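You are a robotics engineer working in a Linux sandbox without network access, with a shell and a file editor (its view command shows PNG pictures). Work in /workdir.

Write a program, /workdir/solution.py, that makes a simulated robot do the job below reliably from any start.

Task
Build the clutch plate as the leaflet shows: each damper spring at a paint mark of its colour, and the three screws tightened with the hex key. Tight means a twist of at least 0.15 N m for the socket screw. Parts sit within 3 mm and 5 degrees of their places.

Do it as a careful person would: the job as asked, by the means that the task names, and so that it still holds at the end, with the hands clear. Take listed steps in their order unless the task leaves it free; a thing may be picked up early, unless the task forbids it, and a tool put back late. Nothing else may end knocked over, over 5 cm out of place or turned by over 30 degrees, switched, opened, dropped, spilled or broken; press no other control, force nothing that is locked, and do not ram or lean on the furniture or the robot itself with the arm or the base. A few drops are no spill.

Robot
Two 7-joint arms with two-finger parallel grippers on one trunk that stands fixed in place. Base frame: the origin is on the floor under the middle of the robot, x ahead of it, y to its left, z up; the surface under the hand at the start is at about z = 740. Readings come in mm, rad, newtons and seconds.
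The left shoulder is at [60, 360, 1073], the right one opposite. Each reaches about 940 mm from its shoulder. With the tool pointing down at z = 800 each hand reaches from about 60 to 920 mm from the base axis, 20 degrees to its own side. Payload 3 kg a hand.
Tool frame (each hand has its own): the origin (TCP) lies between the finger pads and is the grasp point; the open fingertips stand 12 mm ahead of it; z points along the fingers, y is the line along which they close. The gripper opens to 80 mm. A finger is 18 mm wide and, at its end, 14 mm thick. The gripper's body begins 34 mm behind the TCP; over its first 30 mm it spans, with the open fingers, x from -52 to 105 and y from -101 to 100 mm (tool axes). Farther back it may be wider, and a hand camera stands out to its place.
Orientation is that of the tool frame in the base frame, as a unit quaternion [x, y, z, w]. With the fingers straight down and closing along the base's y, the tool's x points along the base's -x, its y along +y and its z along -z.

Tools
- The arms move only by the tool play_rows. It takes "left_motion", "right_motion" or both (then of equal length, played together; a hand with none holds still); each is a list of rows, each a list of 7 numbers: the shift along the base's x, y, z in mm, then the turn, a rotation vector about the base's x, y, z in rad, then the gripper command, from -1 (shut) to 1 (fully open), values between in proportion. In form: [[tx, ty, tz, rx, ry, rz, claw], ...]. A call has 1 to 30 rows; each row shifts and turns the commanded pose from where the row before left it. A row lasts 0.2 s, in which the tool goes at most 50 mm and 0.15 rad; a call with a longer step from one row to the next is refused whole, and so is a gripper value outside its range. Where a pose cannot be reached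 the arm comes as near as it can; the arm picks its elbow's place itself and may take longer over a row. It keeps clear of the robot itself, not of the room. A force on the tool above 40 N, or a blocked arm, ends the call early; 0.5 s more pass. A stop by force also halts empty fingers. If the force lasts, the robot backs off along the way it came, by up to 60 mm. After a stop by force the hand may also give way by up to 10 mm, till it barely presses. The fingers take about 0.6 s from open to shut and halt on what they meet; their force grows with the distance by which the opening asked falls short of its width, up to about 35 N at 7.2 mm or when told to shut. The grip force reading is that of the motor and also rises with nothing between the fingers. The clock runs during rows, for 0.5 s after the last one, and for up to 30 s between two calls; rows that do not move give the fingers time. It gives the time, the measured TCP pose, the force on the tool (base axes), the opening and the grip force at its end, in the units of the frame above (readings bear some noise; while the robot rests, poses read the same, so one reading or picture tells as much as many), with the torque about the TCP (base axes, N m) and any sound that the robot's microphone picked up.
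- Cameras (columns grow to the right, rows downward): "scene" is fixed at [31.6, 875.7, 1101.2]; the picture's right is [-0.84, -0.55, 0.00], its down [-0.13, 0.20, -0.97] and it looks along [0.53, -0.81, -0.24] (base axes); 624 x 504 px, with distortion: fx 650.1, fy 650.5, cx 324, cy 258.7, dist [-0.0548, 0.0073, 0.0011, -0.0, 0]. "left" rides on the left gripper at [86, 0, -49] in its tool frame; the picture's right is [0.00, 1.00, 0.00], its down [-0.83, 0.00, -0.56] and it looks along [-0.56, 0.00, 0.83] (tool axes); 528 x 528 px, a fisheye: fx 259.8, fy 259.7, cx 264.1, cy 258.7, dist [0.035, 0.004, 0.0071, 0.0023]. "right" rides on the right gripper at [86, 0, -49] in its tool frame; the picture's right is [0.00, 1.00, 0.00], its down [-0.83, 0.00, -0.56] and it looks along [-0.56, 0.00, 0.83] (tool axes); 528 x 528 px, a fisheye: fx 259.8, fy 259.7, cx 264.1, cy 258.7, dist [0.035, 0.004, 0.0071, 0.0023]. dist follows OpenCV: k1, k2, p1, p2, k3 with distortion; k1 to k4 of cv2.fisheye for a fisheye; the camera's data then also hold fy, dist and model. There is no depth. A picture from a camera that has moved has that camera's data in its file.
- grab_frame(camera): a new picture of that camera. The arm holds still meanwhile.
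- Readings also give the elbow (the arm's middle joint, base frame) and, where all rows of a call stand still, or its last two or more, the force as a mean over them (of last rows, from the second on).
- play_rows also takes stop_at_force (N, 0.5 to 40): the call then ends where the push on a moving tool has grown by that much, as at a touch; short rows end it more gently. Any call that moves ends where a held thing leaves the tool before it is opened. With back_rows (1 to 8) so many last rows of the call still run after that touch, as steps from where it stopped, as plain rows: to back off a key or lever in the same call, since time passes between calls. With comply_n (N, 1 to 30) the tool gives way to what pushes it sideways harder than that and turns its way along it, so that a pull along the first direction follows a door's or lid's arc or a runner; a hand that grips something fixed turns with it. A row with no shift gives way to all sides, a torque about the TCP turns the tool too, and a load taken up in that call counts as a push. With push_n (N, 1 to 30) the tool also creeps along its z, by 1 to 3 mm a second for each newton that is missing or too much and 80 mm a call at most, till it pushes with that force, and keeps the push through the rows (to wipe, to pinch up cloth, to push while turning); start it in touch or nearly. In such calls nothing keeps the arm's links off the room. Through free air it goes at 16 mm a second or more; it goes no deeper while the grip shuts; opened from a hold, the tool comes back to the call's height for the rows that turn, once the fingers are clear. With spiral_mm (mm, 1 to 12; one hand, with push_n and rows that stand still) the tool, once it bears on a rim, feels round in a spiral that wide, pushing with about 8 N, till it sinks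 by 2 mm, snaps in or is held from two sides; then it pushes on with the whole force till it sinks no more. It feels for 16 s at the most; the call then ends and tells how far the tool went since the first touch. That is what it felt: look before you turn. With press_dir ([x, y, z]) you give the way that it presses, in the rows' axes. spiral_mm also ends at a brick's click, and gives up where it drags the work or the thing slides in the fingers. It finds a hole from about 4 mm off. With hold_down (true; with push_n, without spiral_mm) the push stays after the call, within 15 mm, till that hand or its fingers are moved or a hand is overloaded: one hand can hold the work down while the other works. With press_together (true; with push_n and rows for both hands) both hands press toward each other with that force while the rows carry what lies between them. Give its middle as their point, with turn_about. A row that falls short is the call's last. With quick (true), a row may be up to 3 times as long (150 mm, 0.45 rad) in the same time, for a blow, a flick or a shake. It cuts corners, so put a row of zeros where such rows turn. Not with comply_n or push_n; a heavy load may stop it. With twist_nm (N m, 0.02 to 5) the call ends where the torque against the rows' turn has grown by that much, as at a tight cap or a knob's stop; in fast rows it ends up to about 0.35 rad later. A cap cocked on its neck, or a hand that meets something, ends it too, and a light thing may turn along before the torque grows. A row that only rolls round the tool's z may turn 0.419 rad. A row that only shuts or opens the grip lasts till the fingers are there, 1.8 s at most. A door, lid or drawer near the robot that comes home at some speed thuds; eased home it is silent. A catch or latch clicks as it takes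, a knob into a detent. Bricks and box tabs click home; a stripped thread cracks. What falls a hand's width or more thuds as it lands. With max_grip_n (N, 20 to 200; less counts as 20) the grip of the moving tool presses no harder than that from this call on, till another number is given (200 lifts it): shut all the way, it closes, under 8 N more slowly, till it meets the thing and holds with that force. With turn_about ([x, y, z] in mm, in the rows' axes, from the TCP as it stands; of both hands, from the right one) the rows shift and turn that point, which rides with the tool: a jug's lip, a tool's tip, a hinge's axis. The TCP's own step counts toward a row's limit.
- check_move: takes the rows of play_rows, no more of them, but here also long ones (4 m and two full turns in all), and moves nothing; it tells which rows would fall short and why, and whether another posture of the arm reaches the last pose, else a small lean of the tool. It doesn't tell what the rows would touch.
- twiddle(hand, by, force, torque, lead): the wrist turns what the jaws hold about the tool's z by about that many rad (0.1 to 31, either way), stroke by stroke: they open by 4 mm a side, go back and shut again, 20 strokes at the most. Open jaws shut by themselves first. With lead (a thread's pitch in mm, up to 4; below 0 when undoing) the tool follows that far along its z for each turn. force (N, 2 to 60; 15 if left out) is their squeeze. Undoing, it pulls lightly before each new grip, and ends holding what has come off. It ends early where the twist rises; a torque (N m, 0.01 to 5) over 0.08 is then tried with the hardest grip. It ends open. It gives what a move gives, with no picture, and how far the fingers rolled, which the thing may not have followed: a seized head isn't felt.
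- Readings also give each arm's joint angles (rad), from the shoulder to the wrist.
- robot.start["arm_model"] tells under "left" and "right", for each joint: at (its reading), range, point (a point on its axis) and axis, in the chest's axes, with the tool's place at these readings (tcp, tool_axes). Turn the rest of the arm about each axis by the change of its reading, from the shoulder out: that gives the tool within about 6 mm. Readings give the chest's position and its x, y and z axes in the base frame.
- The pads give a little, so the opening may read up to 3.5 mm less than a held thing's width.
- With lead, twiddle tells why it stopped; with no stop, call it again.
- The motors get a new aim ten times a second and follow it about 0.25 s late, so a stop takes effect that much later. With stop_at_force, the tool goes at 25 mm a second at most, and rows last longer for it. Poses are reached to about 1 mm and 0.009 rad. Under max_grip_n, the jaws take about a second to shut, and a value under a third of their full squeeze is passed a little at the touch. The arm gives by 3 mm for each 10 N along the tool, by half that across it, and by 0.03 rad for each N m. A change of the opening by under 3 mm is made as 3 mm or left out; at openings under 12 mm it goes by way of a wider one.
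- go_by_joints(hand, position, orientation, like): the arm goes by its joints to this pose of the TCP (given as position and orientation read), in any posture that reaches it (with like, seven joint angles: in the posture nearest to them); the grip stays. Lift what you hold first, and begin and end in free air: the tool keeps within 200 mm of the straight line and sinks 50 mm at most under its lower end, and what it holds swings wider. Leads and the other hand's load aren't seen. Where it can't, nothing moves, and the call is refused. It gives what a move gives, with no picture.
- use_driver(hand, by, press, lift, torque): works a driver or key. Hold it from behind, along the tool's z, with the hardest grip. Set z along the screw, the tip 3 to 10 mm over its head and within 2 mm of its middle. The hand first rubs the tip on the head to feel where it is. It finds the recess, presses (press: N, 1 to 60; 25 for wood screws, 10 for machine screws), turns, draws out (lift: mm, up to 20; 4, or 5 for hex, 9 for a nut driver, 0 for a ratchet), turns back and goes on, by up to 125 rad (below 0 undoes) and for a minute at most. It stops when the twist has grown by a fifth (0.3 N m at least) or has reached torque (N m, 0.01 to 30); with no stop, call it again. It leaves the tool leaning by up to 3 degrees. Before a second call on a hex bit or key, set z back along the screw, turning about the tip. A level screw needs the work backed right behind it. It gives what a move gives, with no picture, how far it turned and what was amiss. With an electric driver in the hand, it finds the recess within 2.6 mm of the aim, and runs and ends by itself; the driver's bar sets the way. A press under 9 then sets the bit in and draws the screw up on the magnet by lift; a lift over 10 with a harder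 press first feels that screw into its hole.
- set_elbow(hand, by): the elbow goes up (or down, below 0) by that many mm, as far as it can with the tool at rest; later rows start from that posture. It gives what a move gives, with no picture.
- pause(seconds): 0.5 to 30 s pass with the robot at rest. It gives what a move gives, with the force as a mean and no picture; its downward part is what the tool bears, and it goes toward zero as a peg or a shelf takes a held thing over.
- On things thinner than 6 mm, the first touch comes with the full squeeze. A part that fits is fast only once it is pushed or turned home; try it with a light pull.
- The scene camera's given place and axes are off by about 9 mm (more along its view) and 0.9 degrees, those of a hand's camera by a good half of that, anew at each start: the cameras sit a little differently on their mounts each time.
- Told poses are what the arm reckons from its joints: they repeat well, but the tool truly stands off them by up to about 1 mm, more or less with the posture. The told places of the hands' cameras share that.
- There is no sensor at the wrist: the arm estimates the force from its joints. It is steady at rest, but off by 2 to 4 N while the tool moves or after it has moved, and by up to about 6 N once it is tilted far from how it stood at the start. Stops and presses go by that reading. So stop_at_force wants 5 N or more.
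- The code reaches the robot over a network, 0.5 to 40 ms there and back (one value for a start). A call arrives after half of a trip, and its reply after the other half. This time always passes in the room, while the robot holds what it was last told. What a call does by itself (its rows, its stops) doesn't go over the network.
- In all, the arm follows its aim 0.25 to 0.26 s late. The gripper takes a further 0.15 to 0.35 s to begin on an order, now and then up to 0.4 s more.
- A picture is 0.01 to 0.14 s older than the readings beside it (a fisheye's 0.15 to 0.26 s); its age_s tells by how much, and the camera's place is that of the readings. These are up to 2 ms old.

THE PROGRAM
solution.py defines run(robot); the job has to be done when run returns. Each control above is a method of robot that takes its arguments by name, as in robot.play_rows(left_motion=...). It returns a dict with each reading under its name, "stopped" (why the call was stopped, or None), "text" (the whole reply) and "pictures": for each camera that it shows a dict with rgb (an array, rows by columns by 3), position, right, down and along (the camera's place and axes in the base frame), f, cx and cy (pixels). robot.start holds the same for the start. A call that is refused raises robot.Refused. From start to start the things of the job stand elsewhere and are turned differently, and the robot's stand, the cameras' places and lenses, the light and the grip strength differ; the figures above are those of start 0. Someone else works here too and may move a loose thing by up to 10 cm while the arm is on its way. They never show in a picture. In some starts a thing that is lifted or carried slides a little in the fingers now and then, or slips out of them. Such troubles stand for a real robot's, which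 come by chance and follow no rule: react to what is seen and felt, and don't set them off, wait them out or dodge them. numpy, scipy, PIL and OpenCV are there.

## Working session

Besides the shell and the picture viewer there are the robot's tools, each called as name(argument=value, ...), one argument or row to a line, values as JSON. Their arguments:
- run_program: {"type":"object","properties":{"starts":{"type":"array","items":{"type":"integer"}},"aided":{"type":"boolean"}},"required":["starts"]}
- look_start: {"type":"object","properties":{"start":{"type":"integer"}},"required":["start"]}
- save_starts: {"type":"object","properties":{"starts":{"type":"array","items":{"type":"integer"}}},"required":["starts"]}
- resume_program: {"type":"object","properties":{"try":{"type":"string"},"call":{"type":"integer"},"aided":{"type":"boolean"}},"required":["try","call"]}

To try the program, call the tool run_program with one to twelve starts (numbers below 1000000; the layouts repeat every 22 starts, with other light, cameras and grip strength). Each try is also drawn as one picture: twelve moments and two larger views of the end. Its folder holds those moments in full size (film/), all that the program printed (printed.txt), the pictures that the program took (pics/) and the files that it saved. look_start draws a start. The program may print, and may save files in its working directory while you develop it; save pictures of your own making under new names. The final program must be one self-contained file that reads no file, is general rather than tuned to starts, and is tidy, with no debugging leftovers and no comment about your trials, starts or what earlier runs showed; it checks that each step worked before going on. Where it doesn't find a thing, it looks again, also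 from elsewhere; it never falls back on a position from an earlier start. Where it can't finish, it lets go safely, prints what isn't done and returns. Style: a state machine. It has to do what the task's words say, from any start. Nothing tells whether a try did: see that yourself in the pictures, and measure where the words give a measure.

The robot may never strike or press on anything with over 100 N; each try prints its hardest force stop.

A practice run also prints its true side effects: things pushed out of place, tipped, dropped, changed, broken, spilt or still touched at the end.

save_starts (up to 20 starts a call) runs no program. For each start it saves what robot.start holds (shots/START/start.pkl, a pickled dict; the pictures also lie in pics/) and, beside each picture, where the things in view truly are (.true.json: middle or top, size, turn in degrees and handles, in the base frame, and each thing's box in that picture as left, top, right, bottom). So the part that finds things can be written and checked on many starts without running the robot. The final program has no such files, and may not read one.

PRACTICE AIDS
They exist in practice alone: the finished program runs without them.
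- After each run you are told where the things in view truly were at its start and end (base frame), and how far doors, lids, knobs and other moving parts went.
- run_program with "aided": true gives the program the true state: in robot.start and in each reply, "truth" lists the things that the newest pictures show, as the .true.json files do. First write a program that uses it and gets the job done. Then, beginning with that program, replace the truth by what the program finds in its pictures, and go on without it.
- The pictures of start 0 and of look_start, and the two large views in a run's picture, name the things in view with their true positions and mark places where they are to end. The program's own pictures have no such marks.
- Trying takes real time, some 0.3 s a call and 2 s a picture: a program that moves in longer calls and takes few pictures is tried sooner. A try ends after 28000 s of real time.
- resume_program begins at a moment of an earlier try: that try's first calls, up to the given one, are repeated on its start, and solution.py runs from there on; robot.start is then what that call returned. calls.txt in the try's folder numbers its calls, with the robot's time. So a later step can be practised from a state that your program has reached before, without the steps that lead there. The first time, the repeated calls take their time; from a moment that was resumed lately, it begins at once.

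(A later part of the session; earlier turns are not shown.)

```bash
cd /workdir; ls; ls src dev runs; wc -l src/* dev/*.py; nproc; free -g
```

```text
dev
pics
runs
shots
solution.py
src
start0
v
dev:
_sol.py
base.py
cal.pkl
cal0.pkl
cal0.py
e_collect.py
lib.py
m1.py
start0.pkl
t1.py
t10.py
t11.py
t2.py
t3.py
t4.py
t5.py
t6.py
t7.py
t8.py
t9.py
truth.py
u.py

runs:
003_start1
004_start0
005_start0
006_start0
007_start0
008_start0
009_start0
010_start0
011_start1
011_start10
011_start11
011_start13
011_start14
011_start19
011_start2
011_start5
011_start6
011_start7
011_start8
011_start9

src:
a_head.py
b_vision.py
c_shapes.py
   50 src/a_head.py
  137 src/b_vision.py
   67 src/c_shapes.py
  254 dev/_sol.py
  103 dev/base.py
   48 dev/cal0.py
  108 dev/e_collect.py
   22 dev/lib.py
   14 dev/m1.py
   14 dev/t1.py
    9 dev/t10.py
   15 dev/t11.py
   10 dev/t2.py
   36 dev/t3.py
    7 dev/t4.py
   18 dev/t5.py
    6 dev/t6.py
    7 dev/t7.py
   14 dev/t8.py
   26 dev/t9.py
   15 dev/truth.py
   54 dev/u.py
 1034 total
2
               total        used        free      shared  buff/cache   available
Mem:               3           0           3           0           0           3
Swap:              0           0           0
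```

```bash
cd /workdir; cat src/a_head.py src/b_vision.py src/c_shapes.py
```

```text
import time

import cv2
import numpy as np
from scipy import ndimage
from scipy.optimize import least_squares
from scipy.spatial.transform import Rotation

X, Y, Z = np.eye(3)


class Trouble(Exception):
    """A step did not work."""


def frame(position=(0, 0, 0), turn=(0, 0, 0)):
    """Rigid transform from a position and a rotation vector."""
    pose = np.eye(4)
    pose[:3, :3] = Rotation.from_rotvec(turn).as_matrix()
    pose[:3, 3] = position
    return pose


def inverse(pose):
    return np.linalg.inv(pose)


def carry(pose, points):
    return np.asarray(points) @ pose[:3, :3].T + pose[:3, 3]


def rotation_of(pose):
    return Rotation.from_matrix(pose[:3, :3]).as_rotvec()


def shifted(pose, shift):
    return frame(shift) @ pose


def hand_pose(position, yaw, pitch=0.0, roll=0.0):
    """Tool pose with the fingers down; at yaw 0 the camera is on the robot's side."""
    return frame(position, yaw * Z) @ frame(turn=pitch * Y) @ frame(turn=roll * X) @ frame(turn=np.pi * Y)


def dot(a, b):
    return (a * b).sum(-1)


def unit(vector):
    return vector / (np.linalg.norm(vector, axis=-1, keepdims=True) + 1e-12)


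# ---------------------------------------------------------------- pictures

class View:
    """A hand camera's fisheye picture with the pose of the camera."""

    def __init__(self, picture, pose, gain=1.0):
        self.lens = picture
        self.rgb = picture['rgb'].astype(np.float32) * np.float32(gain)
        self.pose = pose

    @property
    def eye(self):
        return self.pose[:3, 3]

    def project(self, points):
        lens, k = self.lens, self.lens['dist']
        x, y, z = np.moveaxis((points - self.eye) @ self.pose[:3, :3], -1, 0)
        across = np.hypot(x, y) + 1e-9
        angle = np.arctan2(across, z)
        scale = angle * np.polyval([*k[::-1], 1], angle ** 2) / across
        return np.stack([lens['cx'] + lens['f'] * scale * x, lens['cy'] + lens['fy'] * scale * y], -1)

    def colours(self, pixels):
        return cv2.remap(self.rgb, pixels.astype(np.float32), None, cv2.INTER_LINEAR)

    def flat(self, centre, half, step):
        """The picture as it falls on a level square: grid points and their colours."""
        ticks = np.arange(-int(half / step), int(half / step) + 1) * step
        grid = centre + ticks[:, None, None] * X + ticks[None, :, None] * Y
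        return grid, self.colours(self.project(grid))


def told_pose(picture):
    axes = np.c_[picture['right'], picture['down'], picture['along']]
    return frame(picture['position'], Rotation.from_matrix(axes).as_rotvec())


def hue(colours, tint):
    """How much of the tint a colour has, whatever its brightness."""
    return np.log(colours + 8) @ np.float32(tint)


def find_edges(view, points, normals, tint, reach):
    """Near each outline point, the pixel where the tint falls off most sharply outward."""
    pixels = view.project(points)
    ways = unit(view.project(points + 0.1 * normals) - pixels)
    steps = np.arange(-reach - 2, reach + 2.1, 0.5)
    along = np.array([-1, 0, 1])[:, None, None] * (ways @ [[0, 1], [-1, 0]])
    strips = np.mean([view.colours((pixels + side)[:, None] + steps[:, None] * ways[:, None]) for side in along], 0)
    slope = ndimage.gaussian_filter1d(strips, 1.6, axis=1, order=1, mode='nearest')
    slope = np.linalg.norm(slope, axis=2) if tint is None else -slope @ unit(np.array(tint, float))
    slope /= strips.mean((1, 2))[:, None] + 10
    peak = (slope / (1 + (steps / (1.5 * reach)) ** 2))[:, 2:-2].argmax(1) + 2
    before, top, after = (slope[np.arange(len(peak)), peak + i] for i in (-1, 0, 1))
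    fraction = np.clip(0.5 * (after - before) / np.maximum(2 * top - before - after, 1e-9), -1, 1)
    inside = (np.minimum(pixels, np.array(view.rgb.shape[1::-1]) - pixels) > reach + 3).all(1)
    weights = np.clip(top / 0.02, 0, 1) * inside * (top >= np.maximum(before, after))
    return pixels + (steps[peak] + 0.5 * fraction)[:, None] * ways, ways, weights


def robust_fit(misfit, count, scale):
    """Least squares that gives little weight to outliers."""
    return least_squares(misfit, np.zeros(count), loss='cauchy', f_scale=scale, max_nfev=8).x


def moved(pose, change):
    """The pose shifted (mm) and turned (hundredths of a radian) about its own axes."""
    return pose @ frame(change[:3], change[3:6] / 100)


def fit(views, shape, pose, play, reaches=(6, 3, 2)):
    """Fit a shape's outline to the pictures. play: how far each of its six freedoms may go.

    Returns the pose and the share of the outline that lies on edges."""
    play = np.array(play, float)
    spread = np.diag(play)[:, play > 0]
    start, change = pose, np.zeros(spread.shape[1])
    for reach in reaches:
        pose = moved(start, spread @ change)
        found = []
        for view in views:
            points, normals, tint = shape.outline(carry(inverse(pose), view.eye))
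            edges = find_edges(view, carry(pose, points), normals @ pose[:3, :3].T, tint, reach)
            found.append((view, points, *edges))

        def gaps(extra):
            trial = moved(start, spread @ (change + extra))
            return np.concatenate([dot(view.project(carry(trial, points)) - edges, ways)
                                   for view, points, edges, ways, _ in found])

        weights = np.concatenate([item[-1] for item in found])
        change = change + robust_fit(lambda extra: np.r_[weights * gaps(extra), 0.3 * (change + extra)],
                                     len(change), reach / 5)
    return moved(start, spread @ change), np.mean(weights * (np.abs(gaps(0 * change)) < 1))


def spot(view, shape, centre, half, step=2.0):
    """Search a square round centre for a flat shape. Returns its pose and a score up to 1."""
    cells = int(np.abs(shape.rims[:, :2]).max() / step * 1.1) + 2
    grid, colours = view.flat(centre, half + cells * step, step)
    tone = hue(colours, shape.tint)
    slopes = np.dstack([ndimage.gaussian_filter(tone, 1.2, order=order) for order in ((1, 0), (0, 1))])
    slopes /= np.linalg.norm(slopes, axis=2, keepdims=True) + 0.02
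    best = (-1, None)
    for yaw in np.arange(0, 2 * np.pi / shape.folds, 0.06) if shape.folds else [0]:
        rims = turned(shape.rims, yaw)
        template = np.zeros((2 * cells + 1, 2 * cells + 1, 2), np.float32)
        np.add.at(template, tuple((rims[:, :2].T / step).round().astype(int) + cells), -rims[:, 3:5] / len(rims))
        _, score, _, (column, row) = cv2.minMaxLoc(cv2.matchTemplate(slopes, template, cv2.TM_CCORR))
        if score > best[0]:
            best = (score, frame(grid[row + cells, column + cells], yaw * Z))
    return best[::-1]


def calibrate(views, tools, mount, disc):
    """Find the camera's true place on the hand, and the disc, from views of the paint marks."""
    marks = MARK_RADIUS * heading(SIXTHS)
    sightings = []
    for view in views:
        rough, _ = spot(view, WINDOWS, disc[:3, 3], 40)
        pose, share = fit([view], MARKS, frame(rough[:3, 3], rotation_of(disc)), [10, 10, 10, 4, 4, 6], (8, 5, 3, 2))
        if share < 0.45:
            raise Trouble('the paint marks are not in sight')
        sightings.append(view.project(carry(pose, marks)))

    def misfit(change):
        places = carry(moved(disc, np.r_[change[6:8], 0, 0, 0, change[8]]), marks)
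        for view, tool in zip(views, tools):
            view.pose = tool @ moved(mount, change)
        return np.ravel([view.project(places) - seen for view, seen in zip(views, sightings)])

    change = least_squares(lambda c: np.r_[misfit(c), 0.02 * c], np.zeros(9)).x
    if misfit(change).std() > 0.7:
        raise Trouble('the views of the disc do not agree')
    return moved(mount, change[:6]), moved(disc, np.r_[change[6:8], 0, 0, 0, change[8]]), misfit(change).std()


# ---------------------------------------------------------------- the parts' outlines

RED, YELLOW, BLUE, DARK = (1, -0.7, -0.3), (0.4, 0.6, -1), (-1, 0, 1), (-0.5, -0.4, -0.1)
SIXTHS = np.radians(np.arange(30, 390, 60))
THIRDS = np.radians([60, 180, 300])
MARK_RADIUS, WINDOW_RADIUS, POST_RADIUS = 85.5, 52.0, 70.0


def heading(angle):
    angle = np.asarray(angle, float)
    return np.stack([np.cos(angle), np.sin(angle), 0 * angle], -1)


def turned(outline, angle):
    return carry(frame(turn=angle * Z), np.reshape(outline, (-1, 3))).reshape(-1, 6)


def circle(radius, centre=(0, 0, 0)):
    """Outline points with their outward normals; a negative radius makes a hole."""
    ways = heading(np.linspace(0, 2 * np.pi, int(16 + 1.5 * abs(radius)), endpoint=False))
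    return np.c_[centre + radius * ways, ways]


def window(angle, radius, length, width):
    """Outline of an oblong hole that lies across the given heading."""
    rows = [(radius + side * width / 2, t, 0, -side, 0, 0) for side in (-1, 1) for t in np.linspace(-0.4, 0.4, 8) * length]
    rows += [(radius + t, side * length / 2, 0, 0, -side, 0) for side in (-1, 1) for t in np.linspace(-0.33, 0.33, 6) * width]
    return turned(rows, angle)


def paint_mark(angle):
    normals = heading(np.r_[(np.arange(12) + 0.5) * np.pi / 6, np.repeat([0, np.pi], 5)])
    along = np.r_[np.sign(normals[:12, 1]), np.tile(np.linspace(-0.8, 0.8, 5), 2)]
    return turned(np.c_[MARK_RADIUS * X + 10.3 * along[:, None] * Y + 3.5 * normals, normals], angle)


class Plate:
    """A flat part; its origin is the middle of its top face."""

    def __init__(self, rims, thickness, tint, folds, boss=None):
        self.rims, self.thickness, self.tint, self.folds, self.boss = np.vstack(rims), thickness, tint, folds, boss

    def outline(self, eye):
        points, normals = self.rims[:, :3].copy(), self.rims[:, 3:]
        points[dot(normals, eye - points) > 0, 2] -= self.thickness
        sight = unit(eye - points)
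        normals = unit(normals * sight[:, 2:] - Z * dot(normals, sight)[:, None])
        seen = np.ones(len(points), bool)
        if self.boss:
            radius, height = self.boss
            for level in np.linspace(0.2, 1, 5) * height:
                crossing = points + sight * ((level - points[:, 2]) / sight[:, 2])[:, None]
                seen &= np.hypot(crossing[:, 0], crossing[:, 1]) > radius + 1.5
        return points[seen], normals[seen], self.tint


MARKS = Plate([paint_mark(a) for a in SIXTHS], 0, (1, 0, -1), 6, (15, 46))
WINDOWS = Plate([window(a, WINDOW_RADIUS, 36.6, 16) for a in SIXTHS], 0, (1, 0, -1), 6, (15, 46))
WASHER = Plate([circle(29), circle(-21.5)], 3, RED, None)
BLUE_RING = Plate([circle(29), circle(-21.5)], 2, BLUE, None)
HUB_RIM = circle(74)[np.cos(3 * np.arctan2(*circle(74)[:, 1::-1].T)) > -0.88]
HUB = Plate([HUB_RIM, *[window(a, WINDOW_RADIUS, 36.6, 20.6) for a in SIXTHS],
             *[window(a, 68, 16.5, 10)[np.r_[:8, 16:28]] for a in THIRDS]], 6, (-1, -0.3, 0.8), 3, (21.5, 26))
COVER = Plate([circle(80), *[window(a, WINDOW_RADIUS, 37, 16) for a in SIXTHS],
               *[circle(-4.3, POST_RADIUS * heading(a)) for a in THIRDS]], 2.5, (-1, 0.2, 1), 3, (26, 11.5))
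```

```bash
cd /workdir; cat dev/e_collect.py dev/lib.py dev/truth.py
```

```text
import pickle
MOUNT = np.array([86, 0, -49.0])

class Arm:
    def __init__(self, robot, side):
        self.robot, self.side = robot, side
        model = robot.start['arm_model'][side]
        chest = np.array(robot.start['chest axes']).T
        self.shoulder = robot.start['chest position'] + chest @ model['point'][0]
        self.mirror = np.array([model['axis'][0][2], 1] * 4)[:7].round()
        self.limits = np.array(model['range'])
        self.wall = -1e4
        self.note(robot.start)
        self.goal, self.opening = self.pose, 80.0

    def note(self, reply):
        self.reply = reply
        turn = Rotation.from_quat(reply[self.side + '_orientation']).as_rotvec()
        self.pose = frame(reply[self.side + '_position'], turn)
        self.joints = np.array(reply[self.side + '_joint angles'])

    def postures(self, pose):
        x, y, z, p = pose[:3].T
        q7 = np.linspace(*self.limits[6], 230) * self.mirror[6]
        u = np.outer(np.sin(q7), y) - np.outer(np.cos(q7), x)
        v = p - 207 * z - 88 * u - self.shoulder
        with np.errstate(invalid='ignore'):
            q4 = 0.467 + np.arccos((dot(v, v) - 326.6 ** 2 - 392.8 ** 2) / (2 * 326.6 * 392.8))
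            c4, s4 = np.cos(q4), np.sin(q4)
            along = 384 + 316 * c4 + 82.5 * s4
            q6 = np.arctan2(dot(v, u), v @ z) - np.arccos(along / np.hypot(dot(v, u), v @ z))
        a5 = np.outer(np.cos(q6), z) + np.sin(q6)[:, None] * u
        e5 = (v - along[:, None] * a5) / (82.5 * c4 - 82.5 - 316 * s4)[:, None]
        a4 = np.cross(a5, e5)
        a3 = c4[:, None] * a5 - s4[:, None] * e5
        lean = np.where(dot(np.cross(Z, a3), a4) < 0, -1, 1)
        q1 = np.arctan2(lean * a3[:, 1], lean * a3[:, 0])
        q2 = lean * np.arccos(np.clip(a3[:, 2], -1, 1))
        a2 = np.c_[-np.sin(q1), np.cos(q1), 0 * q1]
        a6 = np.cross(u, z)
        q3 = np.arctan2(dot(np.cross(a2, a4), a3), dot(a2, a4))
        q5 = np.arctan2(dot(np.cross(a4, a6), a5), dot(a4, a6))
        q = np.c_[q1, q2, q3, q4, q5, q6, q7] * self.mirror
        elbow = self.shoulder + 316 * a3 + 82.5 * np.cross(a4, a3)
        room = np.minimum(q - self.limits[:, 0], self.limits[:, 1] - q).min(1)
        room = np.minimum(room, q4 - 0.65)
        gap = elbow[:, 1] - self.wall
        cost = q3 ** 2 + q5 ** 2 + 0.03 / np.maximum(room, 0.01) + (np.maximum(200 - gap, 0) / 40) ** 2
        good = (room > 0.04) & (gap > 150) & (np.abs(q5) < 1.6) & (np.abs(q3) < 1.6)
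        return q, np.where(good, cost, np.inf)

    def strain(self, *poses):
        return max(self.postures(p)[1].min() for p in poses)

    def travel(self, pose):
        q, cost = self.postures(pose)
        if not np.isfinite(cost.min()):
            print('unreachable', pose[:3, 3]); return False
        like = q[cost.argmin()]
        t = self.reply['clock']
        self.note(self.robot.go_by_joints(hand=self.side, position=pose[:3, 3].tolist(), orientation=Rotation.from_matrix(pose[:3, :3]).as_quat().tolist(), like=like.tolist()))
        self.goal = pose
        print(self.side, pose[:3, 3].round(), 'like', like.round(2), 'got', self.joints.round(2), self.reply[self.side + '_elbow'], round(self.reply['clock'], 1), self.reply['stopped'])
        return True

    def move(self, pose, step=40, opening=None, **options):
        if opening is not None: self.opening = opening
        shift = pose[:3, 3] - self.goal[:3, 3]; turn = rotation_of(pose @ inverse(self.goal))
        n = int(max(1, np.ceil(np.linalg.norm(shift) / step), np.ceil(np.linalg.norm(turn) / 0.14)))
        rows = [[*(shift / n).tolist(), *(turn / n).tolist(), self.opening / 40 - 1]] * n
        self.note(self.robot.play_rows(**{self.side + '_motion': rows}, **options))
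        self.goal = self.pose if self.reply['stopped'] else pose
        print('move', self.side, (self.pose[:3, 3] - pose[:3, 3]).round(1), self.reply[self.side + '_ft_force'], self.reply['stopped'], [l for l in self.reply['text'].split('\n') if not l.startswith(('left', 'right', 'chest', 'clock'))])

    def shot(self, name, camera=None):
        time.sleep(0.3)
        r = self.robot.grab_frame(camera=camera or self.side)
        r['state'] = {k: v for k, v in self.reply.items() if k not in ('pictures', 'text')}
        pickle.dump(r, open(name + '.pkl', 'wb'))
        return r

def above(arm, point, height, yaws):
    best = None
    for yaw in yaws:
        for tilt in (0, 0.15, 0.3):
            for way in ([0] if tilt == 0 else np.arange(8) * np.pi / 4):
                pose = hand_pose((0, 0, 0), yaw, tilt * np.cos(way), tilt * np.sin(way))
                pose[:3, 3] = np.array(point) + height * Z - pose[:3, :3] @ MOUNT
                c = arm.strain(pose) + 8 * tilt
                if best is None or c < best[0]: best = (c, pose)
    return best[1]

def run(robot):
    print('wall clock', time.time())
    L, R = Arm(robot, 'left'), Arm(robot, 'right')
    T = robot.start['truth']
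    d = [t for t in T if 'disc' in t['name']]
    C = np.array((d[0]['centre'][:2] if d else np.add([t for t in T if 'key' in t['name']][0]['centre'][:2], [144, 350])), float)
    C = np.r_[C, 778]
    R.wall = C[1] - 615
    pickle.dump(robot.start, open('start.pkl', 'wb'))
    R.travel(above(R, C + [-130, -260, 0], 255, [0])); R.shot('right_survey')
    for arm, sign in ((L, 1), (R, -1)):
        for i, (yaw, back, h) in enumerate([(-1.4, 45, 175), (0, 75, 150), (1.4, 45, 175)][::sign]):
            yaw = yaw * sign - 0.3 * sign
            arm.travel(above(arm, C - back * np.array([np.cos(yaw), np.sin(yaw), 0]), h, [yaw])); arm.shot(f'{arm.side}_cal{i}')
        if sign > 0: arm.travel(above(arm, C + [-90, 320, 0], 255, [0])); arm.shot('left_survey')
    print('wall clock', time.time())
import sys,pickle,glob,json,time
src=''.join(open(f).read() for f in sorted(glob.glob('/workdir/src/[a-z]_*.py')))
open('/workdir/dev/_sol.py','w').write(src)
from _sol import *
import _sol as S
from u import save,tile,label,gam,up
np.set_printoptions(precision=2,suppress=True,linewidth=200)
def rec(path):
    r=pickle.load(open(f'/workdir/runs/{path}.pkl','rb')); h=list(r['pictures'])[0]; s=r['state']
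    return r['pictures'][h],(frame(s[h+'_position'],Rotation.from_quat(s[h+'_orientation']).as_rotvec()) if h!='scene' else None),r
def overlay(view,sets,centre=None,half=100,f=3,g=0.7):
    if centre is None: x0=y0=0; im=view.rgb
    else:
        u,v=np.round(view.project(np.array(centre,float))).astype(int); x0,y0=u-half,v-half
        im=np.pad(view.rgb,((300,300),(300,300),(0,0)))[y0+300:y0+300+2*half,x0+300:x0+300+2*half]
    im=gam(up(np.clip(im,0,255).astype(np.uint8),f),g)
    for pts,col in zip(sets,[(0,255,0),(255,0,255),(0,255,255),(255,255,255)]*9):
        for q in (view.project(pts)-[x0,y0]+0.5)*f-0.5:
            x,y=np.round(q).astype(int)
            if 0<=x<im.shape[1]-1 and 0<=y<im.shape[0]-1: im[y:y+2,x:x+2]=col
    return im
def outl(view,shape,pose): return carry(pose,shape.outline(carry(inverse(pose),view.eye))[0])
from u import *
def things(k):
    T={}
    for f in glob.glob(f'/workdir/shots/{k}/pics/*.true.json'):
        t=json.load(open(f)); t=t if isinstance(t,list) else t.get('things',t)
        for x in t: T[(x['name'],tuple(x['centre']))]=x
    T=list(T.values())
    b=[x for x in T if 'board' in x['name']]; d=[x for x in T if 'disc' in x['name']]
    C=np.array(d[0]['centre'][:2]) if d else np.array([x for x in T if 'key' in x['name']][0]['centre'][:2])+[144,350]
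    return C,T
if __name__=='__main__':
  for k in range(24):
    C,T=things(k)
    f=lambda n:' '.join(f"({x['centre'][0]-C[0]:.0f},{x['centre'][1]-C[1]:.0f},{x['centre'][2]:.0f} y{x['yaw']:.0f} t{x['tilt']})" for x in T if n in x['name'])
    print(k,C,'screws',f('screw'),'| hub',f('hub'),'| cover',f('cover'))
```

```bash
cd /workdir; cat dev/u.py dev/base.py; cat dev/t9.py dev/t10.py dev/t11.py; ls runs/007_start0 runs/006_start0 runs/008_start0 runs/009_start0 runs/005_start0 runs/010_start0| head -200 | tr '\n' ' '
```

```text
import numpy as np, cv2, pickle, json, glob, os
from PIL import Image
def load(path):
    if path.endswith('.pkl'):
        r=pickle.load(open(path,'rb'))
        return list(r['pictures'].values())[0]
    d=json.load(open(path[:-4]+'.json'))
    d={k:(np.array(v) if isinstance(v,list) else v) for k,v in d.items()}
    d['rgb']=np.array(Image.open(path).convert('RGB'))
    return d
def proj(p,X):
    X=np.asarray(X,float)-p['position']
    x,y,z=X@p['right'],X@p['down'],X@p['along']
    k=p['dist']
    if p['model']=='fisheye':
        r=np.hypot(x,y)+1e-9; t=np.arctan2(r,z); t2=t*t
        td=t*(1+t2*(k[0]+t2*(k[1]+t2*(k[2]+t2*k[3]))))
        return np.stack([p['cx']+p['f']*td*x/r,p['cy']+p['fy']*td*y/r],-1)
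    x=x/z;y=y/z;r2=x*x+y*y;g=1+r2*(k[0]+r2*(k[1]+r2*k[4]))
    return np.stack([p['cx']+p['f']*(x*g+2*k[2]*x*y+k[3]*(r2+2*x*x)),p['cy']+p['fy']*(y*g+k[2]*(r2+2*y*y)+2*k[3]*x*y)],-1)
def ray(p,uv):
    uv=np.asarray(uv,float); x=(uv[...,0]-p['cx'])/p['f']; y=(uv[...,1]-p['cy'])/p['fy']
    td=np.hypot(x,y)+1e-9; t=td.copy(); k=p['dist']
    for _ in range(12):
        t2=t*t; t=td/(1+t2*(k[0]+t2*(k[1]+t2*(k[2]+t2*k[3]))))
    s=np.sin(t)/td
    return (x*s)[...,None]*p['right']+(y*s)[...,None]*p['down']+np.cos(t)[...,None]*p['along']
def hit(p,uv,z):
    d=ray(p,uv); return p['position']+d*((z-p['position'][2])/d[...,2])[...,None]
def plane(p,o,ex,ey,w,h,s):
    u=(np.arange(int(w*s))-(int(w*s)-1)/2)/s; v=(np.arange(int(h*s))-(int(h*s)-1)/2)/s
    X=np.array(o,float)+u[None,:,None]*np.array(ex,float)+v[:,None,None]*np.array(ey,float)
    m=proj(p,X).astype(np.float32)
    return cv2.remap(p['rgb'],m[...,0],m[...,1],cv2.INTER_CUBIC)
def ortho(p,c,w,h,s,grid=0):
    """image right=+y, down=+x"""
    im=plane(p,c,[0,1,0],[1,0,0],w,h,s)
    if grid:
        H,W=im.shape[:2]
        for k in range(-40,41):
            x=int(round((W-1)/2+k*grid*s)); y=int(round((H-1)/2+k*grid*s))
            if 0<=x<W: im[::6,x]=(0,255,255) if k else (255,0,255)
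            if 0<=y<H: im[y,::6]=(0,255,255) if k else (255,0,255)
    return im
def gam(im,g=0.7): return (255*(im/255.)**g).astype(np.uint8)
def save(im,n='a'): Image.fromarray(im).save(f'/workdir/v/{n}.png')
def up(im,f): return cv2.resize(im,None,fx=f,fy=f,interpolation=cv2.INTER_CUBIC)
def tile(ims,n):
    H=max(i.shape[0] for i in ims); W=max(i.shape[1] for i in ims)
    ims=[np.pad(i if i.ndim==3 else np.dstack([i]*3),((0,H-i.shape[0]+2),(0,W-i.shape[1]+2),(0,0))) for i in ims]
    while len(ims)%n: ims.append(np.zeros_like(ims[0]))
    return np.vstack([np.hstack(ims[i:i+n]) for i in range(0,len(ims),n)])
def label(im,t):
    im=np.ascontiguousarray(im); cv2.putText(im,str(t),(3,14),0,0.5,(0,255,0),1); return im
import numpy as np, pickle, cv2
from scipy.spatial.transform import Rotation as Rot
class A:
    def __init__(s,robot):
        s.r=robot; s.last=robot.start; s.n=0
        s.claw={h:min(1,robot.start[h+'_width']/40-1) for h in('left','right')}
        s.cmd={h:s.pose(h) for h in('left','right')}
    def pose(s,h):
        return np.array(s.last[h+'_position']),Rot.from_quat(s.last[h+'_orientation'])
    def go(s,h,p,R=None,step=40,wait=2,quiet=False,**k):
        p0,R0=s.cmd[h]
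        if R is None: R=R0
        d=np.array(p)-p0; w=(R*R0.inv()).as_rotvec()
        n=int(max(1,np.ceil(np.linalg.norm(d)/step),np.ceil(np.linalg.norm(w)/0.14)))
        rows=[list(map(float,[*(d/n),*(w/n),s.claw[h]]))]*n+[[0,0,0,0,0,0,s.claw[h]]]*wait
        for i in range(0,len(rows),30):
            s.last=s.r.play_rows(**{h+'_motion':rows[i:i+30]},**k)
            if s.last['stopped']: break
        s.cmd[h]=(np.array(p,float),R)
        e=s.pose(h)
        if not quiet: print(h,np.round(p,1),np.round(e[0]-p,1),np.round((e[1]*R.inv()).as_rotvec(),3),s.last['stopped'],s.last[h+'_ft_force'])
        if s.last['stopped']: s.cmd[h]=e
    def grip(s,h,w,**k):
        s.claw[h]=float(np.clip(w/40-1,-1,1))
        s.last=s.r.play_rows(**{h+'_motion':[[0,0,0,0,0,0,s.claw[h]]]},**k)
        print('grip',h,w,s.last[h+'_width'],s.last[h+'_gripper_force'],s.last['stopped'],s.last[h+'_ft_force'])
    def shot(s,h,name):
        r=s.r.grab_frame(camera=h)
        r['state']={k:v for k,v in s.last.items() if k not in('pictures','text')}
        pickle.dump(r,open(f'{name}.pkl','wb'))
        return r
def D(yaw=0,pitch=0,roll=0):
    return Rot.from_euler('ZYX',[yaw,pitch,roll],degrees=True)*Rot.from_quat([0,1,0,0])
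def axes(x,z):
    x=np.array(x,float);z=np.array(z,float);x/=np.linalg.norm(x);z/=np.linalg.norm(z)
    return Rot.from_matrix(np.c_[x,np.cross(z,x),z])
def aim(c,R,dist):
    return np.array(c)-R.apply(np.array([86,0,-49])+dist*np.array([-0.559,0,0.829]))
def fine(s,h,p,R=None,tol=0.3):
    p=np.array(p,float)
    if R is None: R=s.want[h]
    s.want=getattr(s,'want',{}); s.want[h]=R
    s.go(h,p,R,quiet=True,wait=3)
    log=[]
    for i in range(5):
        e=s.pose(h); d=p-e[0]; w=(R*e[1].inv()).as_rotvec(); log.append(d[:2].round(1).tolist())
        if np.abs(d[:2]).max()<tol or np.abs(d).max()>4: break
        d[2]=0
        s.last=s.r.play_rows(**{h+'_motion':[list(map(float,[*(0.6*d),0,0,0,s.claw[h]]))]+[[0,0,0,0,0,0,s.claw[h]]]*2})
    e=s.pose(h); print('fine',h,p.round(1),log,(e[0]-p).round(1),(e[1]*R.inv()).as_rotvec().round(3))
def joints(s,h,p,R,**k):
    s.last=s.r.go_by_joints(hand=h,position=list(map(float,p)),orientation=list(map(float,R.as_quat())),**k)
    s.cmd[h]=(np.array(p,float),R); e=s.pose(h)
    print('joints',h,np.round(p,1),(e[0]-p).round(1),(e[1]*R.inv()).as_rotvec().round(3),s.last[h+'_joint angles'],s.last[h+'_elbow'],s.last['stopped'])
A.joints=joints
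def call(s,h,f,**k):
    s.last=getattr(s.r,f)(**k); s.cmd[h]=s.pose(h)
    print(f,[l for l in s.last['text'].split('\n') if not l.startswith(('left' if h=='right' else 'right','chest',h+'_joint',h+'_elbow'))], [k for k in s.last if not k.startswith(('left','right','chest'))])
A.call=call
A.fine=fine
def dz(s,h,d,step=3,**k):
    s.go(h,s.cmd[h][0]+[0,0,d],step=step,**k)
A.dz=dz
def truth(s,h,name,n):
    r=s.shot(h,n)
    print(n,[(t['centre'],t['yaw'],t['tilt'],t['foot_top_z']) for t in r.get('truth',[]) if name in t['name']])
A.truth=truth
class Kin:
    def __init__(s,start,h):
        m=start['arm_model'][h]; s.h=h
        M=np.array(start['chest axes']).T; o=np.array(start['chest position'])
        s.at=np.array(m['at']); s.rng=np.array(m['range'])
        s.pt=np.array(m['point'])@M.T+o; s.ax=np.array(m['axis'])@M.T; s.ax/=np.linalg.norm(s.ax,axis=1)[:,None]
        s.tcp=M@np.array(m['tcp'])+o; s.R=Rot.from_matrix(M@np.array(m['tool_axes']).T).as_matrix()
    def fk(s,q):
        R=np.eye(3); t=np.zeros(3); P=[];Ax=[]
        Rs=Rot.from_rotvec(s.ax*(q-s.at)[:,None]).as_matrix()
        for i in range(7):
            P.append(R@s.pt[i]+t); Ax.append(R@s.ax[i])
            t=t+R@(s.pt[i]-Rs[i]@s.pt[i]); R=R@Rs[i]
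        return R@s.tcp+t,R@s.R,np.array(P),np.array(Ax)
    def ik(s,p,R,q0,j3=0):
        q=np.array(q0,float); R=R.as_matrix()
        for it in range(60):
            x,M,P,Ax=s.fk(q)
            e=np.r_[(p-x)/300,Rot.from_matrix(R@M.T).as_rotvec(),j3-q[2]]
            if np.abs(e).max()<1e-4: return q
            J=np.vstack([np.cross(Ax,x-P).T/300,Ax.T,np.eye(7)[2]])
            d=np.linalg.solve(J.T@J+1e-4*np.eye(7),J.T@e); q+=d*min(1,0.5/np.abs(d).max())
        return None
    def ok(s,q): return q is not None and np.all(q>s.rng[:,0]+0.05) and np.all(q<s.rng[:,1]-0.05)
    def solve(s,p,R,j3=0):
        best=[]
        for j7 in(-2.5,-0.8,1):
            q=s.ik(np.array(p,float),R,[0.3,0.2,0,2.2,0,0.8,j7],j3)
            if s.ok(q): best.append(q)
        return best
def jk(s,h,p,R):
    if not hasattr(s,'K'):
        st=pickle.load(open('/workdir/dev/start0.pkl','rb')) if 'arm_model' not in s.r.start else s.r.start
        s.K={g:Kin(st,g) for g in('left','right')}
    Q=s.K[h].solve(p,R); s.joints(h,p,R,like=list(map(float,Q[0])))
A.jk=jk
from lib import *
from cal0 import corr
cal=pickle.load(open('cal0.pkl','rb'))
ims=[]
for h in ['right','left']:
    V=[];T=[];Cm=[];P=[]
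    for i in range(10):
        p,tool,r=rec(f'005_start0/cal_{h}{i}'); v=View(p,told_pose(corr(p,cal[h])))
        t=time.time(); pose,q=fit([v],MARKS,frame([547,70,778]),[5,5,5,5,5,5]); t=time.time()-t
        M=inverse(tool)@told_pose(p)
        print(h,i,tool[:3,3],pose[:3,3],rotation_of(pose)*100,round(q,2),'cam-tcp',told_pose(p)[:3,3]-carry(tool,[86,0,-49]),round(t,3))
        V.append(v);T.append(tool);Cm.append(told_pose(p));P.append(pose)
        if i<3: ims.append(overlay(v,[outl(v,MARKS,pose)],[547,70,778],130,2))
    pts=85.4*heading(SIXTHS); obs=[v.project(carry(p,pts)) for v,p in zip(V,P)]
    M0=inverse(T[0])@Cm[0]; M0[:3,3]=[86,0,-49]
    mix=[]
    for t,c in zip(T,Cm):
        m=c@inverse(M0); m[:3,3]=t[:3,3]; mix.append(m)
    for name,TT in [('cam',[c@inverse(M0) for c in Cm]),('tcp',T),('mix',mix)]:
        def f(x):
            out=[]
            for v,t,o in zip(V,TT,obs):
                v.pose=t@moved(M0,x[:6]); out.append(v.project(carry(moved(frame([547,70,778]),np.r_[x[6:9],0,0,x[9]]),pts))-o)
            return np.ravel(out)
        r=least_squares(f,np.zeros(10)); print(name,r.x,r.fun.std().round(3))
save(tile(ims,3))
from lib import *
from truth import things
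for k in range(24):
    s=pickle.load(open(f'../shots/{k}/start.pkl','rb')); C=things(k)[0]; out=''
    t=time.time()
    for c in ['scene','left','right']:
        p=s['pictures'][c]; pose,sc=spot(View(p,told_pose(p)),WINDOWS,np.array([600,0,778.]),260,3)
        out+=f' {c} {pose[:2,3]-C} {np.degrees(rotation_of(pose)[2]):.0f} {sc:.2f}'
    print(k,out,round(time.time()-t,2))
from lib import *
from truth import things
K=[1,2,5,6,7,8,9,10,11,13,14,19]; CAL={}
for k in K:
    s=pickle.load(open(f'../runs/011_start{k}/start.pkl','rb')); C=things(k)[0]
    for h in['left','right']:
        mount=inverse(frame(s[h+'_position'],Rotation.from_quat(s[h+'_orientation']).as_rotvec()))@told_pose(s['pictures'][h])
        R=[rec(f'011_start{k}/{h}_cal{i}') for i in range(3)]
        V=[View(p,t@mount) for p,t,r in R]
        m,d,e=calibrate(V,[t for p,t,r in R],mount,frame([*(C+[7,-6]),778.3]))
        grey=np.median(np.concatenate([v.colours(v.project(carry(d,32*heading(np.arange(60)/60*6.28))[None]))[0] for v in V]),0)
        grey2=[np.median(v.colours(v.project(carry(d,np.r_[32*heading(np.arange(60)/60*6.28),72*heading(np.arange(60)/60*6.28)])[None]))[0],0).round() for v in V]
        print(k,h,(inverse(mount)@m)[:3,3],rotation_of(inverse(mount)@m)*100,'disc',d[:2,3]-C,rotation_of(d)[2].round(4),e.round(2),*grey2)
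        CAL[k,h]=(m,d,np.median(grey2,0))
pickle.dump(CAL,open('cal.pkl','wb'))
runs/005_start0: cal_left0.pkl cal_left1.pkl cal_left2.pkl cal_left3.pkl cal_left4.pkl cal_left5.pkl cal_left6.pkl cal_left7.pkl cal_left8.pkl cal_left9.pkl cal_right0.pkl cal_right1.pkl cal_right2.pkl cal_right3.pkl cal_right4.pkl cal_right5.pkl cal_right6.pkl cal_right7.pkl cal_right8.pkl cal_right9.pkl calls.txt f0.pkl f0r.pkl f1.pkl f1r.pkl f1s.pkl f2.pkl f2r.pkl f3.pkl f3r.pkl f4.pkl f4s.pkl f5.pkl f6.pkl film film.png pics printed.txt solution.py  runs/006_start0: calls.txt film film.png h0.pkl h1.pkl h2.pkl h3.pkl h4.pkl h5.pkl pics printed.txt s00.pkl s01.pkl s02.pkl s03.pkl s04.pkl s10.pkl s11.pkl s12.pkl s13.pkl s14.pkl s20.pkl s21.pkl s22.pkl s23.pkl s24.pkl solution.py w0.pkl w1.pkl w2.pkl w3.pkl w4.pkl w5.pkl  runs/007_start0: b0.pkl b2.pkl b3.pkl b4.pkl b5.pkl c0.pkl c1.pkl c2.pkl c3.pkl c4.pkl c5.pkl calls.txt film film.png h0.pkl h00.pkl h1.pkl h2.pkl h3.pkl h4.pkl h5.pkl pics printed.txt s00.pkl s01.pkl s02.pkl s03.pkl s04.pkl s10.pkl s11.pkl s12.pkl s13.pkl s14.pkl s20.pkl s21.pkl s22.pkl s23.pkl s24.pkl s30.pkl s31.pkl s32.pkl s33.pkl s34.pkl s40.pkl s41.pkl s42.pkl s43.pkl s44.pkl s50.pkl s51.pkl s52.pkl s53.pkl s54.pkl solution.py w0.pkl w2.pkl w3.pkl w4.pkl w5.pkl x0.pkl x2.pkl x3.pkl x4.pkl x5.pkl  runs/008_start0: calls.txt film film.png k0.pkl k1.pkl k2.pkl k3.pkl k4.pkl k5.pkl k6.pkl k7.pkl k8.pkl k9.pkl pics printed.txt solution.py  runs/009_start0: calls.txt film film.png k10.pkl k3.pkl k4.pkl k5.pkl k7.pkl k8.pkl k9.pkl l0.pkl l1.pkl l2.pkl m0.pkl m1.pkl m2.pkl pics printed.txt solution.py  runs/010_start0: a.pkl b.pkl c.pkl calls.txt d.pkl e.pkl f.pkl film film.png pics printed.txt solution.py 
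```

View /workdir/start0/pics/000_scene.png

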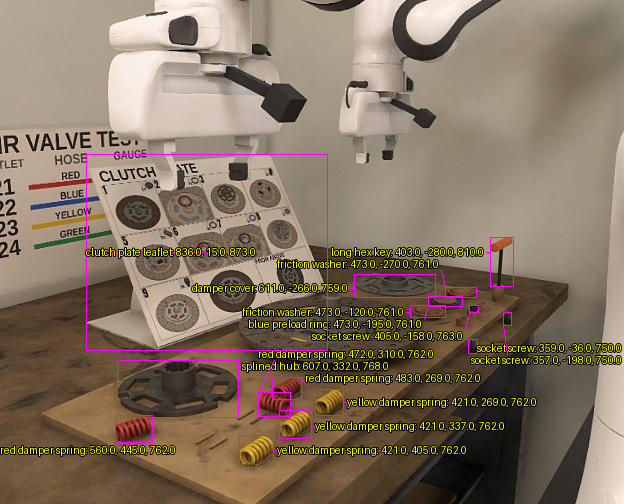

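```bash
cd /workdir/dev; python3 truth.py
```

```text
0 [547.  70.] screws (-188,-106,750 y148 t180) (-142,-228,763 y-90 t0) (-190,-268,750 y-165 t180) | hub (60,262,768 y-90 t0) | cover (64,-336,759 y-179 t0)
1 [447. -80.] screws (-142,-180,763 y-90 t0) (-195,-233,746 y-57 t75) (-142,-276,763 y-90 t0) | hub (68,375,768 y149 t0) | cover (60,-258,759 y-90 t0)
2 [747. -30.] screws (-142,-180,763 y-90 t0) (-142,-228,763 y-90 t0) (-195,-256,746 y-124 t74) | hub (47,368,768 y-76 t0) | cover (60,-258,759 y-90 t0)
3 [497.  70.] screws (-142,-180,763 y-90 t0) (-186,-204,750 y176 t180) (-180,-265,747 y-84 t90) | hub (107,338,768 y-142 t0) | cover (60,-258,759 y-90 t0)
4 [497.  70.] screws (-142,-180,763 y-90 t0) (-125,-219,758 y21 t89) (-161,-280,758 y145 t89) | hub (64,350,768 y177 t0) | cover (60,-258,759 y-90 t0)
5 [547.  70.] screws (-182,-117,749 y-180 t43) (-186,-207,746 y157 t89) (-123,-280,758 y-9 t89) | hub (60,262,768 y-90 t0) | cover (116,-339,759 y47 t0)
6 [697. -80.] screws (-171,-179,758 y-15 t89) (-142,-228,763 y-90 t0) (-142,-276,763 y-90 t0) | hub (60,262,768 y-90 t0) | cover (86,-343,759 y99 t0)
7 [497.  70.] screws (-179,-158,750 y166 t125) (-142,-228,763 y-90 t0) (-197,-321,746 y59 t75) | hub (112,335,768 y-93 t0) | cover (113,-339,759 y94 t0)
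8 [497.  20.] screws (-177,-99,750 y-117 t121) (-142,-228,763 y-90 t0) (-142,-276,763 y-90 t0) | hub (60,262,768 y-90 t0) | cover (85,-355,759 y75 t0)
9 [497. -80.] screws (-194,-202,746 y-148 t89) (-142,-228,763 y-90 t0) (-199,-256,746 y23 t89) | hub (80,351,768 y-170 t0) | cover (87,-354,759 y-91 t0)
10 [497. -80.] screws (-183,-128,750 y135 t180) (-181,-187,746 y-177 t89) (-142,-276,763 y-90 t0) | hub (60,262,768 y-90 t0) | cover (113,-330,759 y-77 t0)
11 [597.  20.] screws (-180,-207,746 y-41 t74) (-130,-241,758 y111 t89) (-142,-276,763 y-90 t0) | hub (106,332,768 y-150 t0) | cover (91,-343,759 y2 t0)
12 [497.  70.] screws (-142,-180,763 y-90 t0) (-142,-228,763 y-90 t0) (-185,-283,750 y-169 t180) | hub (60,262,768 y-90 t0) | cover (60,-258,759 y-90 t0)
13 [447. -80.] screws (-181,-165,747 y81 t90) (-183,-242,746 y-173 t74) (-142,-276,763 y-90 t0) | hub (60,262,768 y-90 t0) | cover (60,-258,759 y-90 t0)
14 [547. -30.] screws (-142,-180,763 y-90 t0) (-142,-228,763 y-90 t0) (-179,-291,750 y-162 t125) | hub (60,262,768 y-90 t0) | cover (74,-324,759 y-167 t0)
15 [497.  20.] screws (-187,-164,750 y140 t180) (-142,-228,763 y-90 t0) (-142,-276,763 y-90 t0) | hub (60,262,768 y-90 t0) | cover (60,-258,759 y-90 t0)
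16 [547.  20.] screws (-142,-180,763 y-90 t0) (-194,-206,746 y152 t74) (-181,-266,746 y180 t89) | hub (115,314,768 y-82 t0) | cover (60,-258,759 y-90 t0)
17 [547.  70.] screws (-183,-192,746 y-127 t85) (-142,-228,763 y-90 t0) (-142,-276,763 y-90 t0) | hub (84,326,768 y-154 t0) | cover (69,-282,759 y-88 t0)
18 [597.  20.] screws (-168,-171,758 y-7 t89) (-142,-228,763 y-90 t0) (-142,-276,763 y-90 t0) | hub (111,309,768 y-173 t0) | cover (81,-353,759 y-132 t0)
19 [547.  20.] screws (-142,-180,763 y-90 t0) (-180,-227,750 y161 t123) (-142,-276,763 y-90 t0) | hub (96,343,768 y130 t0) | cover (75,-347,759 y-172 t0)
20 [547. -30.] screws (-186,-122,750 y179 t180) (-142,-228,763 y-90 t0) (-142,-276,763 y-90 t0) | hub (60,262,768 y-90 t0) | cover (60,-258,759 y-90 t0)
21 [547. -30.] screws (-189,-181,750 y-159 t180) (-142,-228,763 y-90 t0) (-142,-276,763 y-90 t0) | hub (84,355,768 y154 t0) | cover (70,-314,759 y92 t0)
22 [547.  70.] screws (-188,-106,750 y148 t180) (-142,-228,763 y-90 t0) (-190,-268,750 y-165 t180) | hub (60,262,768 y-90 t0) | cover (64,-336,759 y-179 t0)
23 [447. -80.] screws (-142,-180,763 y-90 t0) (-195,-233,746 y-57 t75) (-142,-276,763 y-90 t0) | hub (68,375,768 y149 t0) | cover (60,-258,759 y-90 t0)
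```

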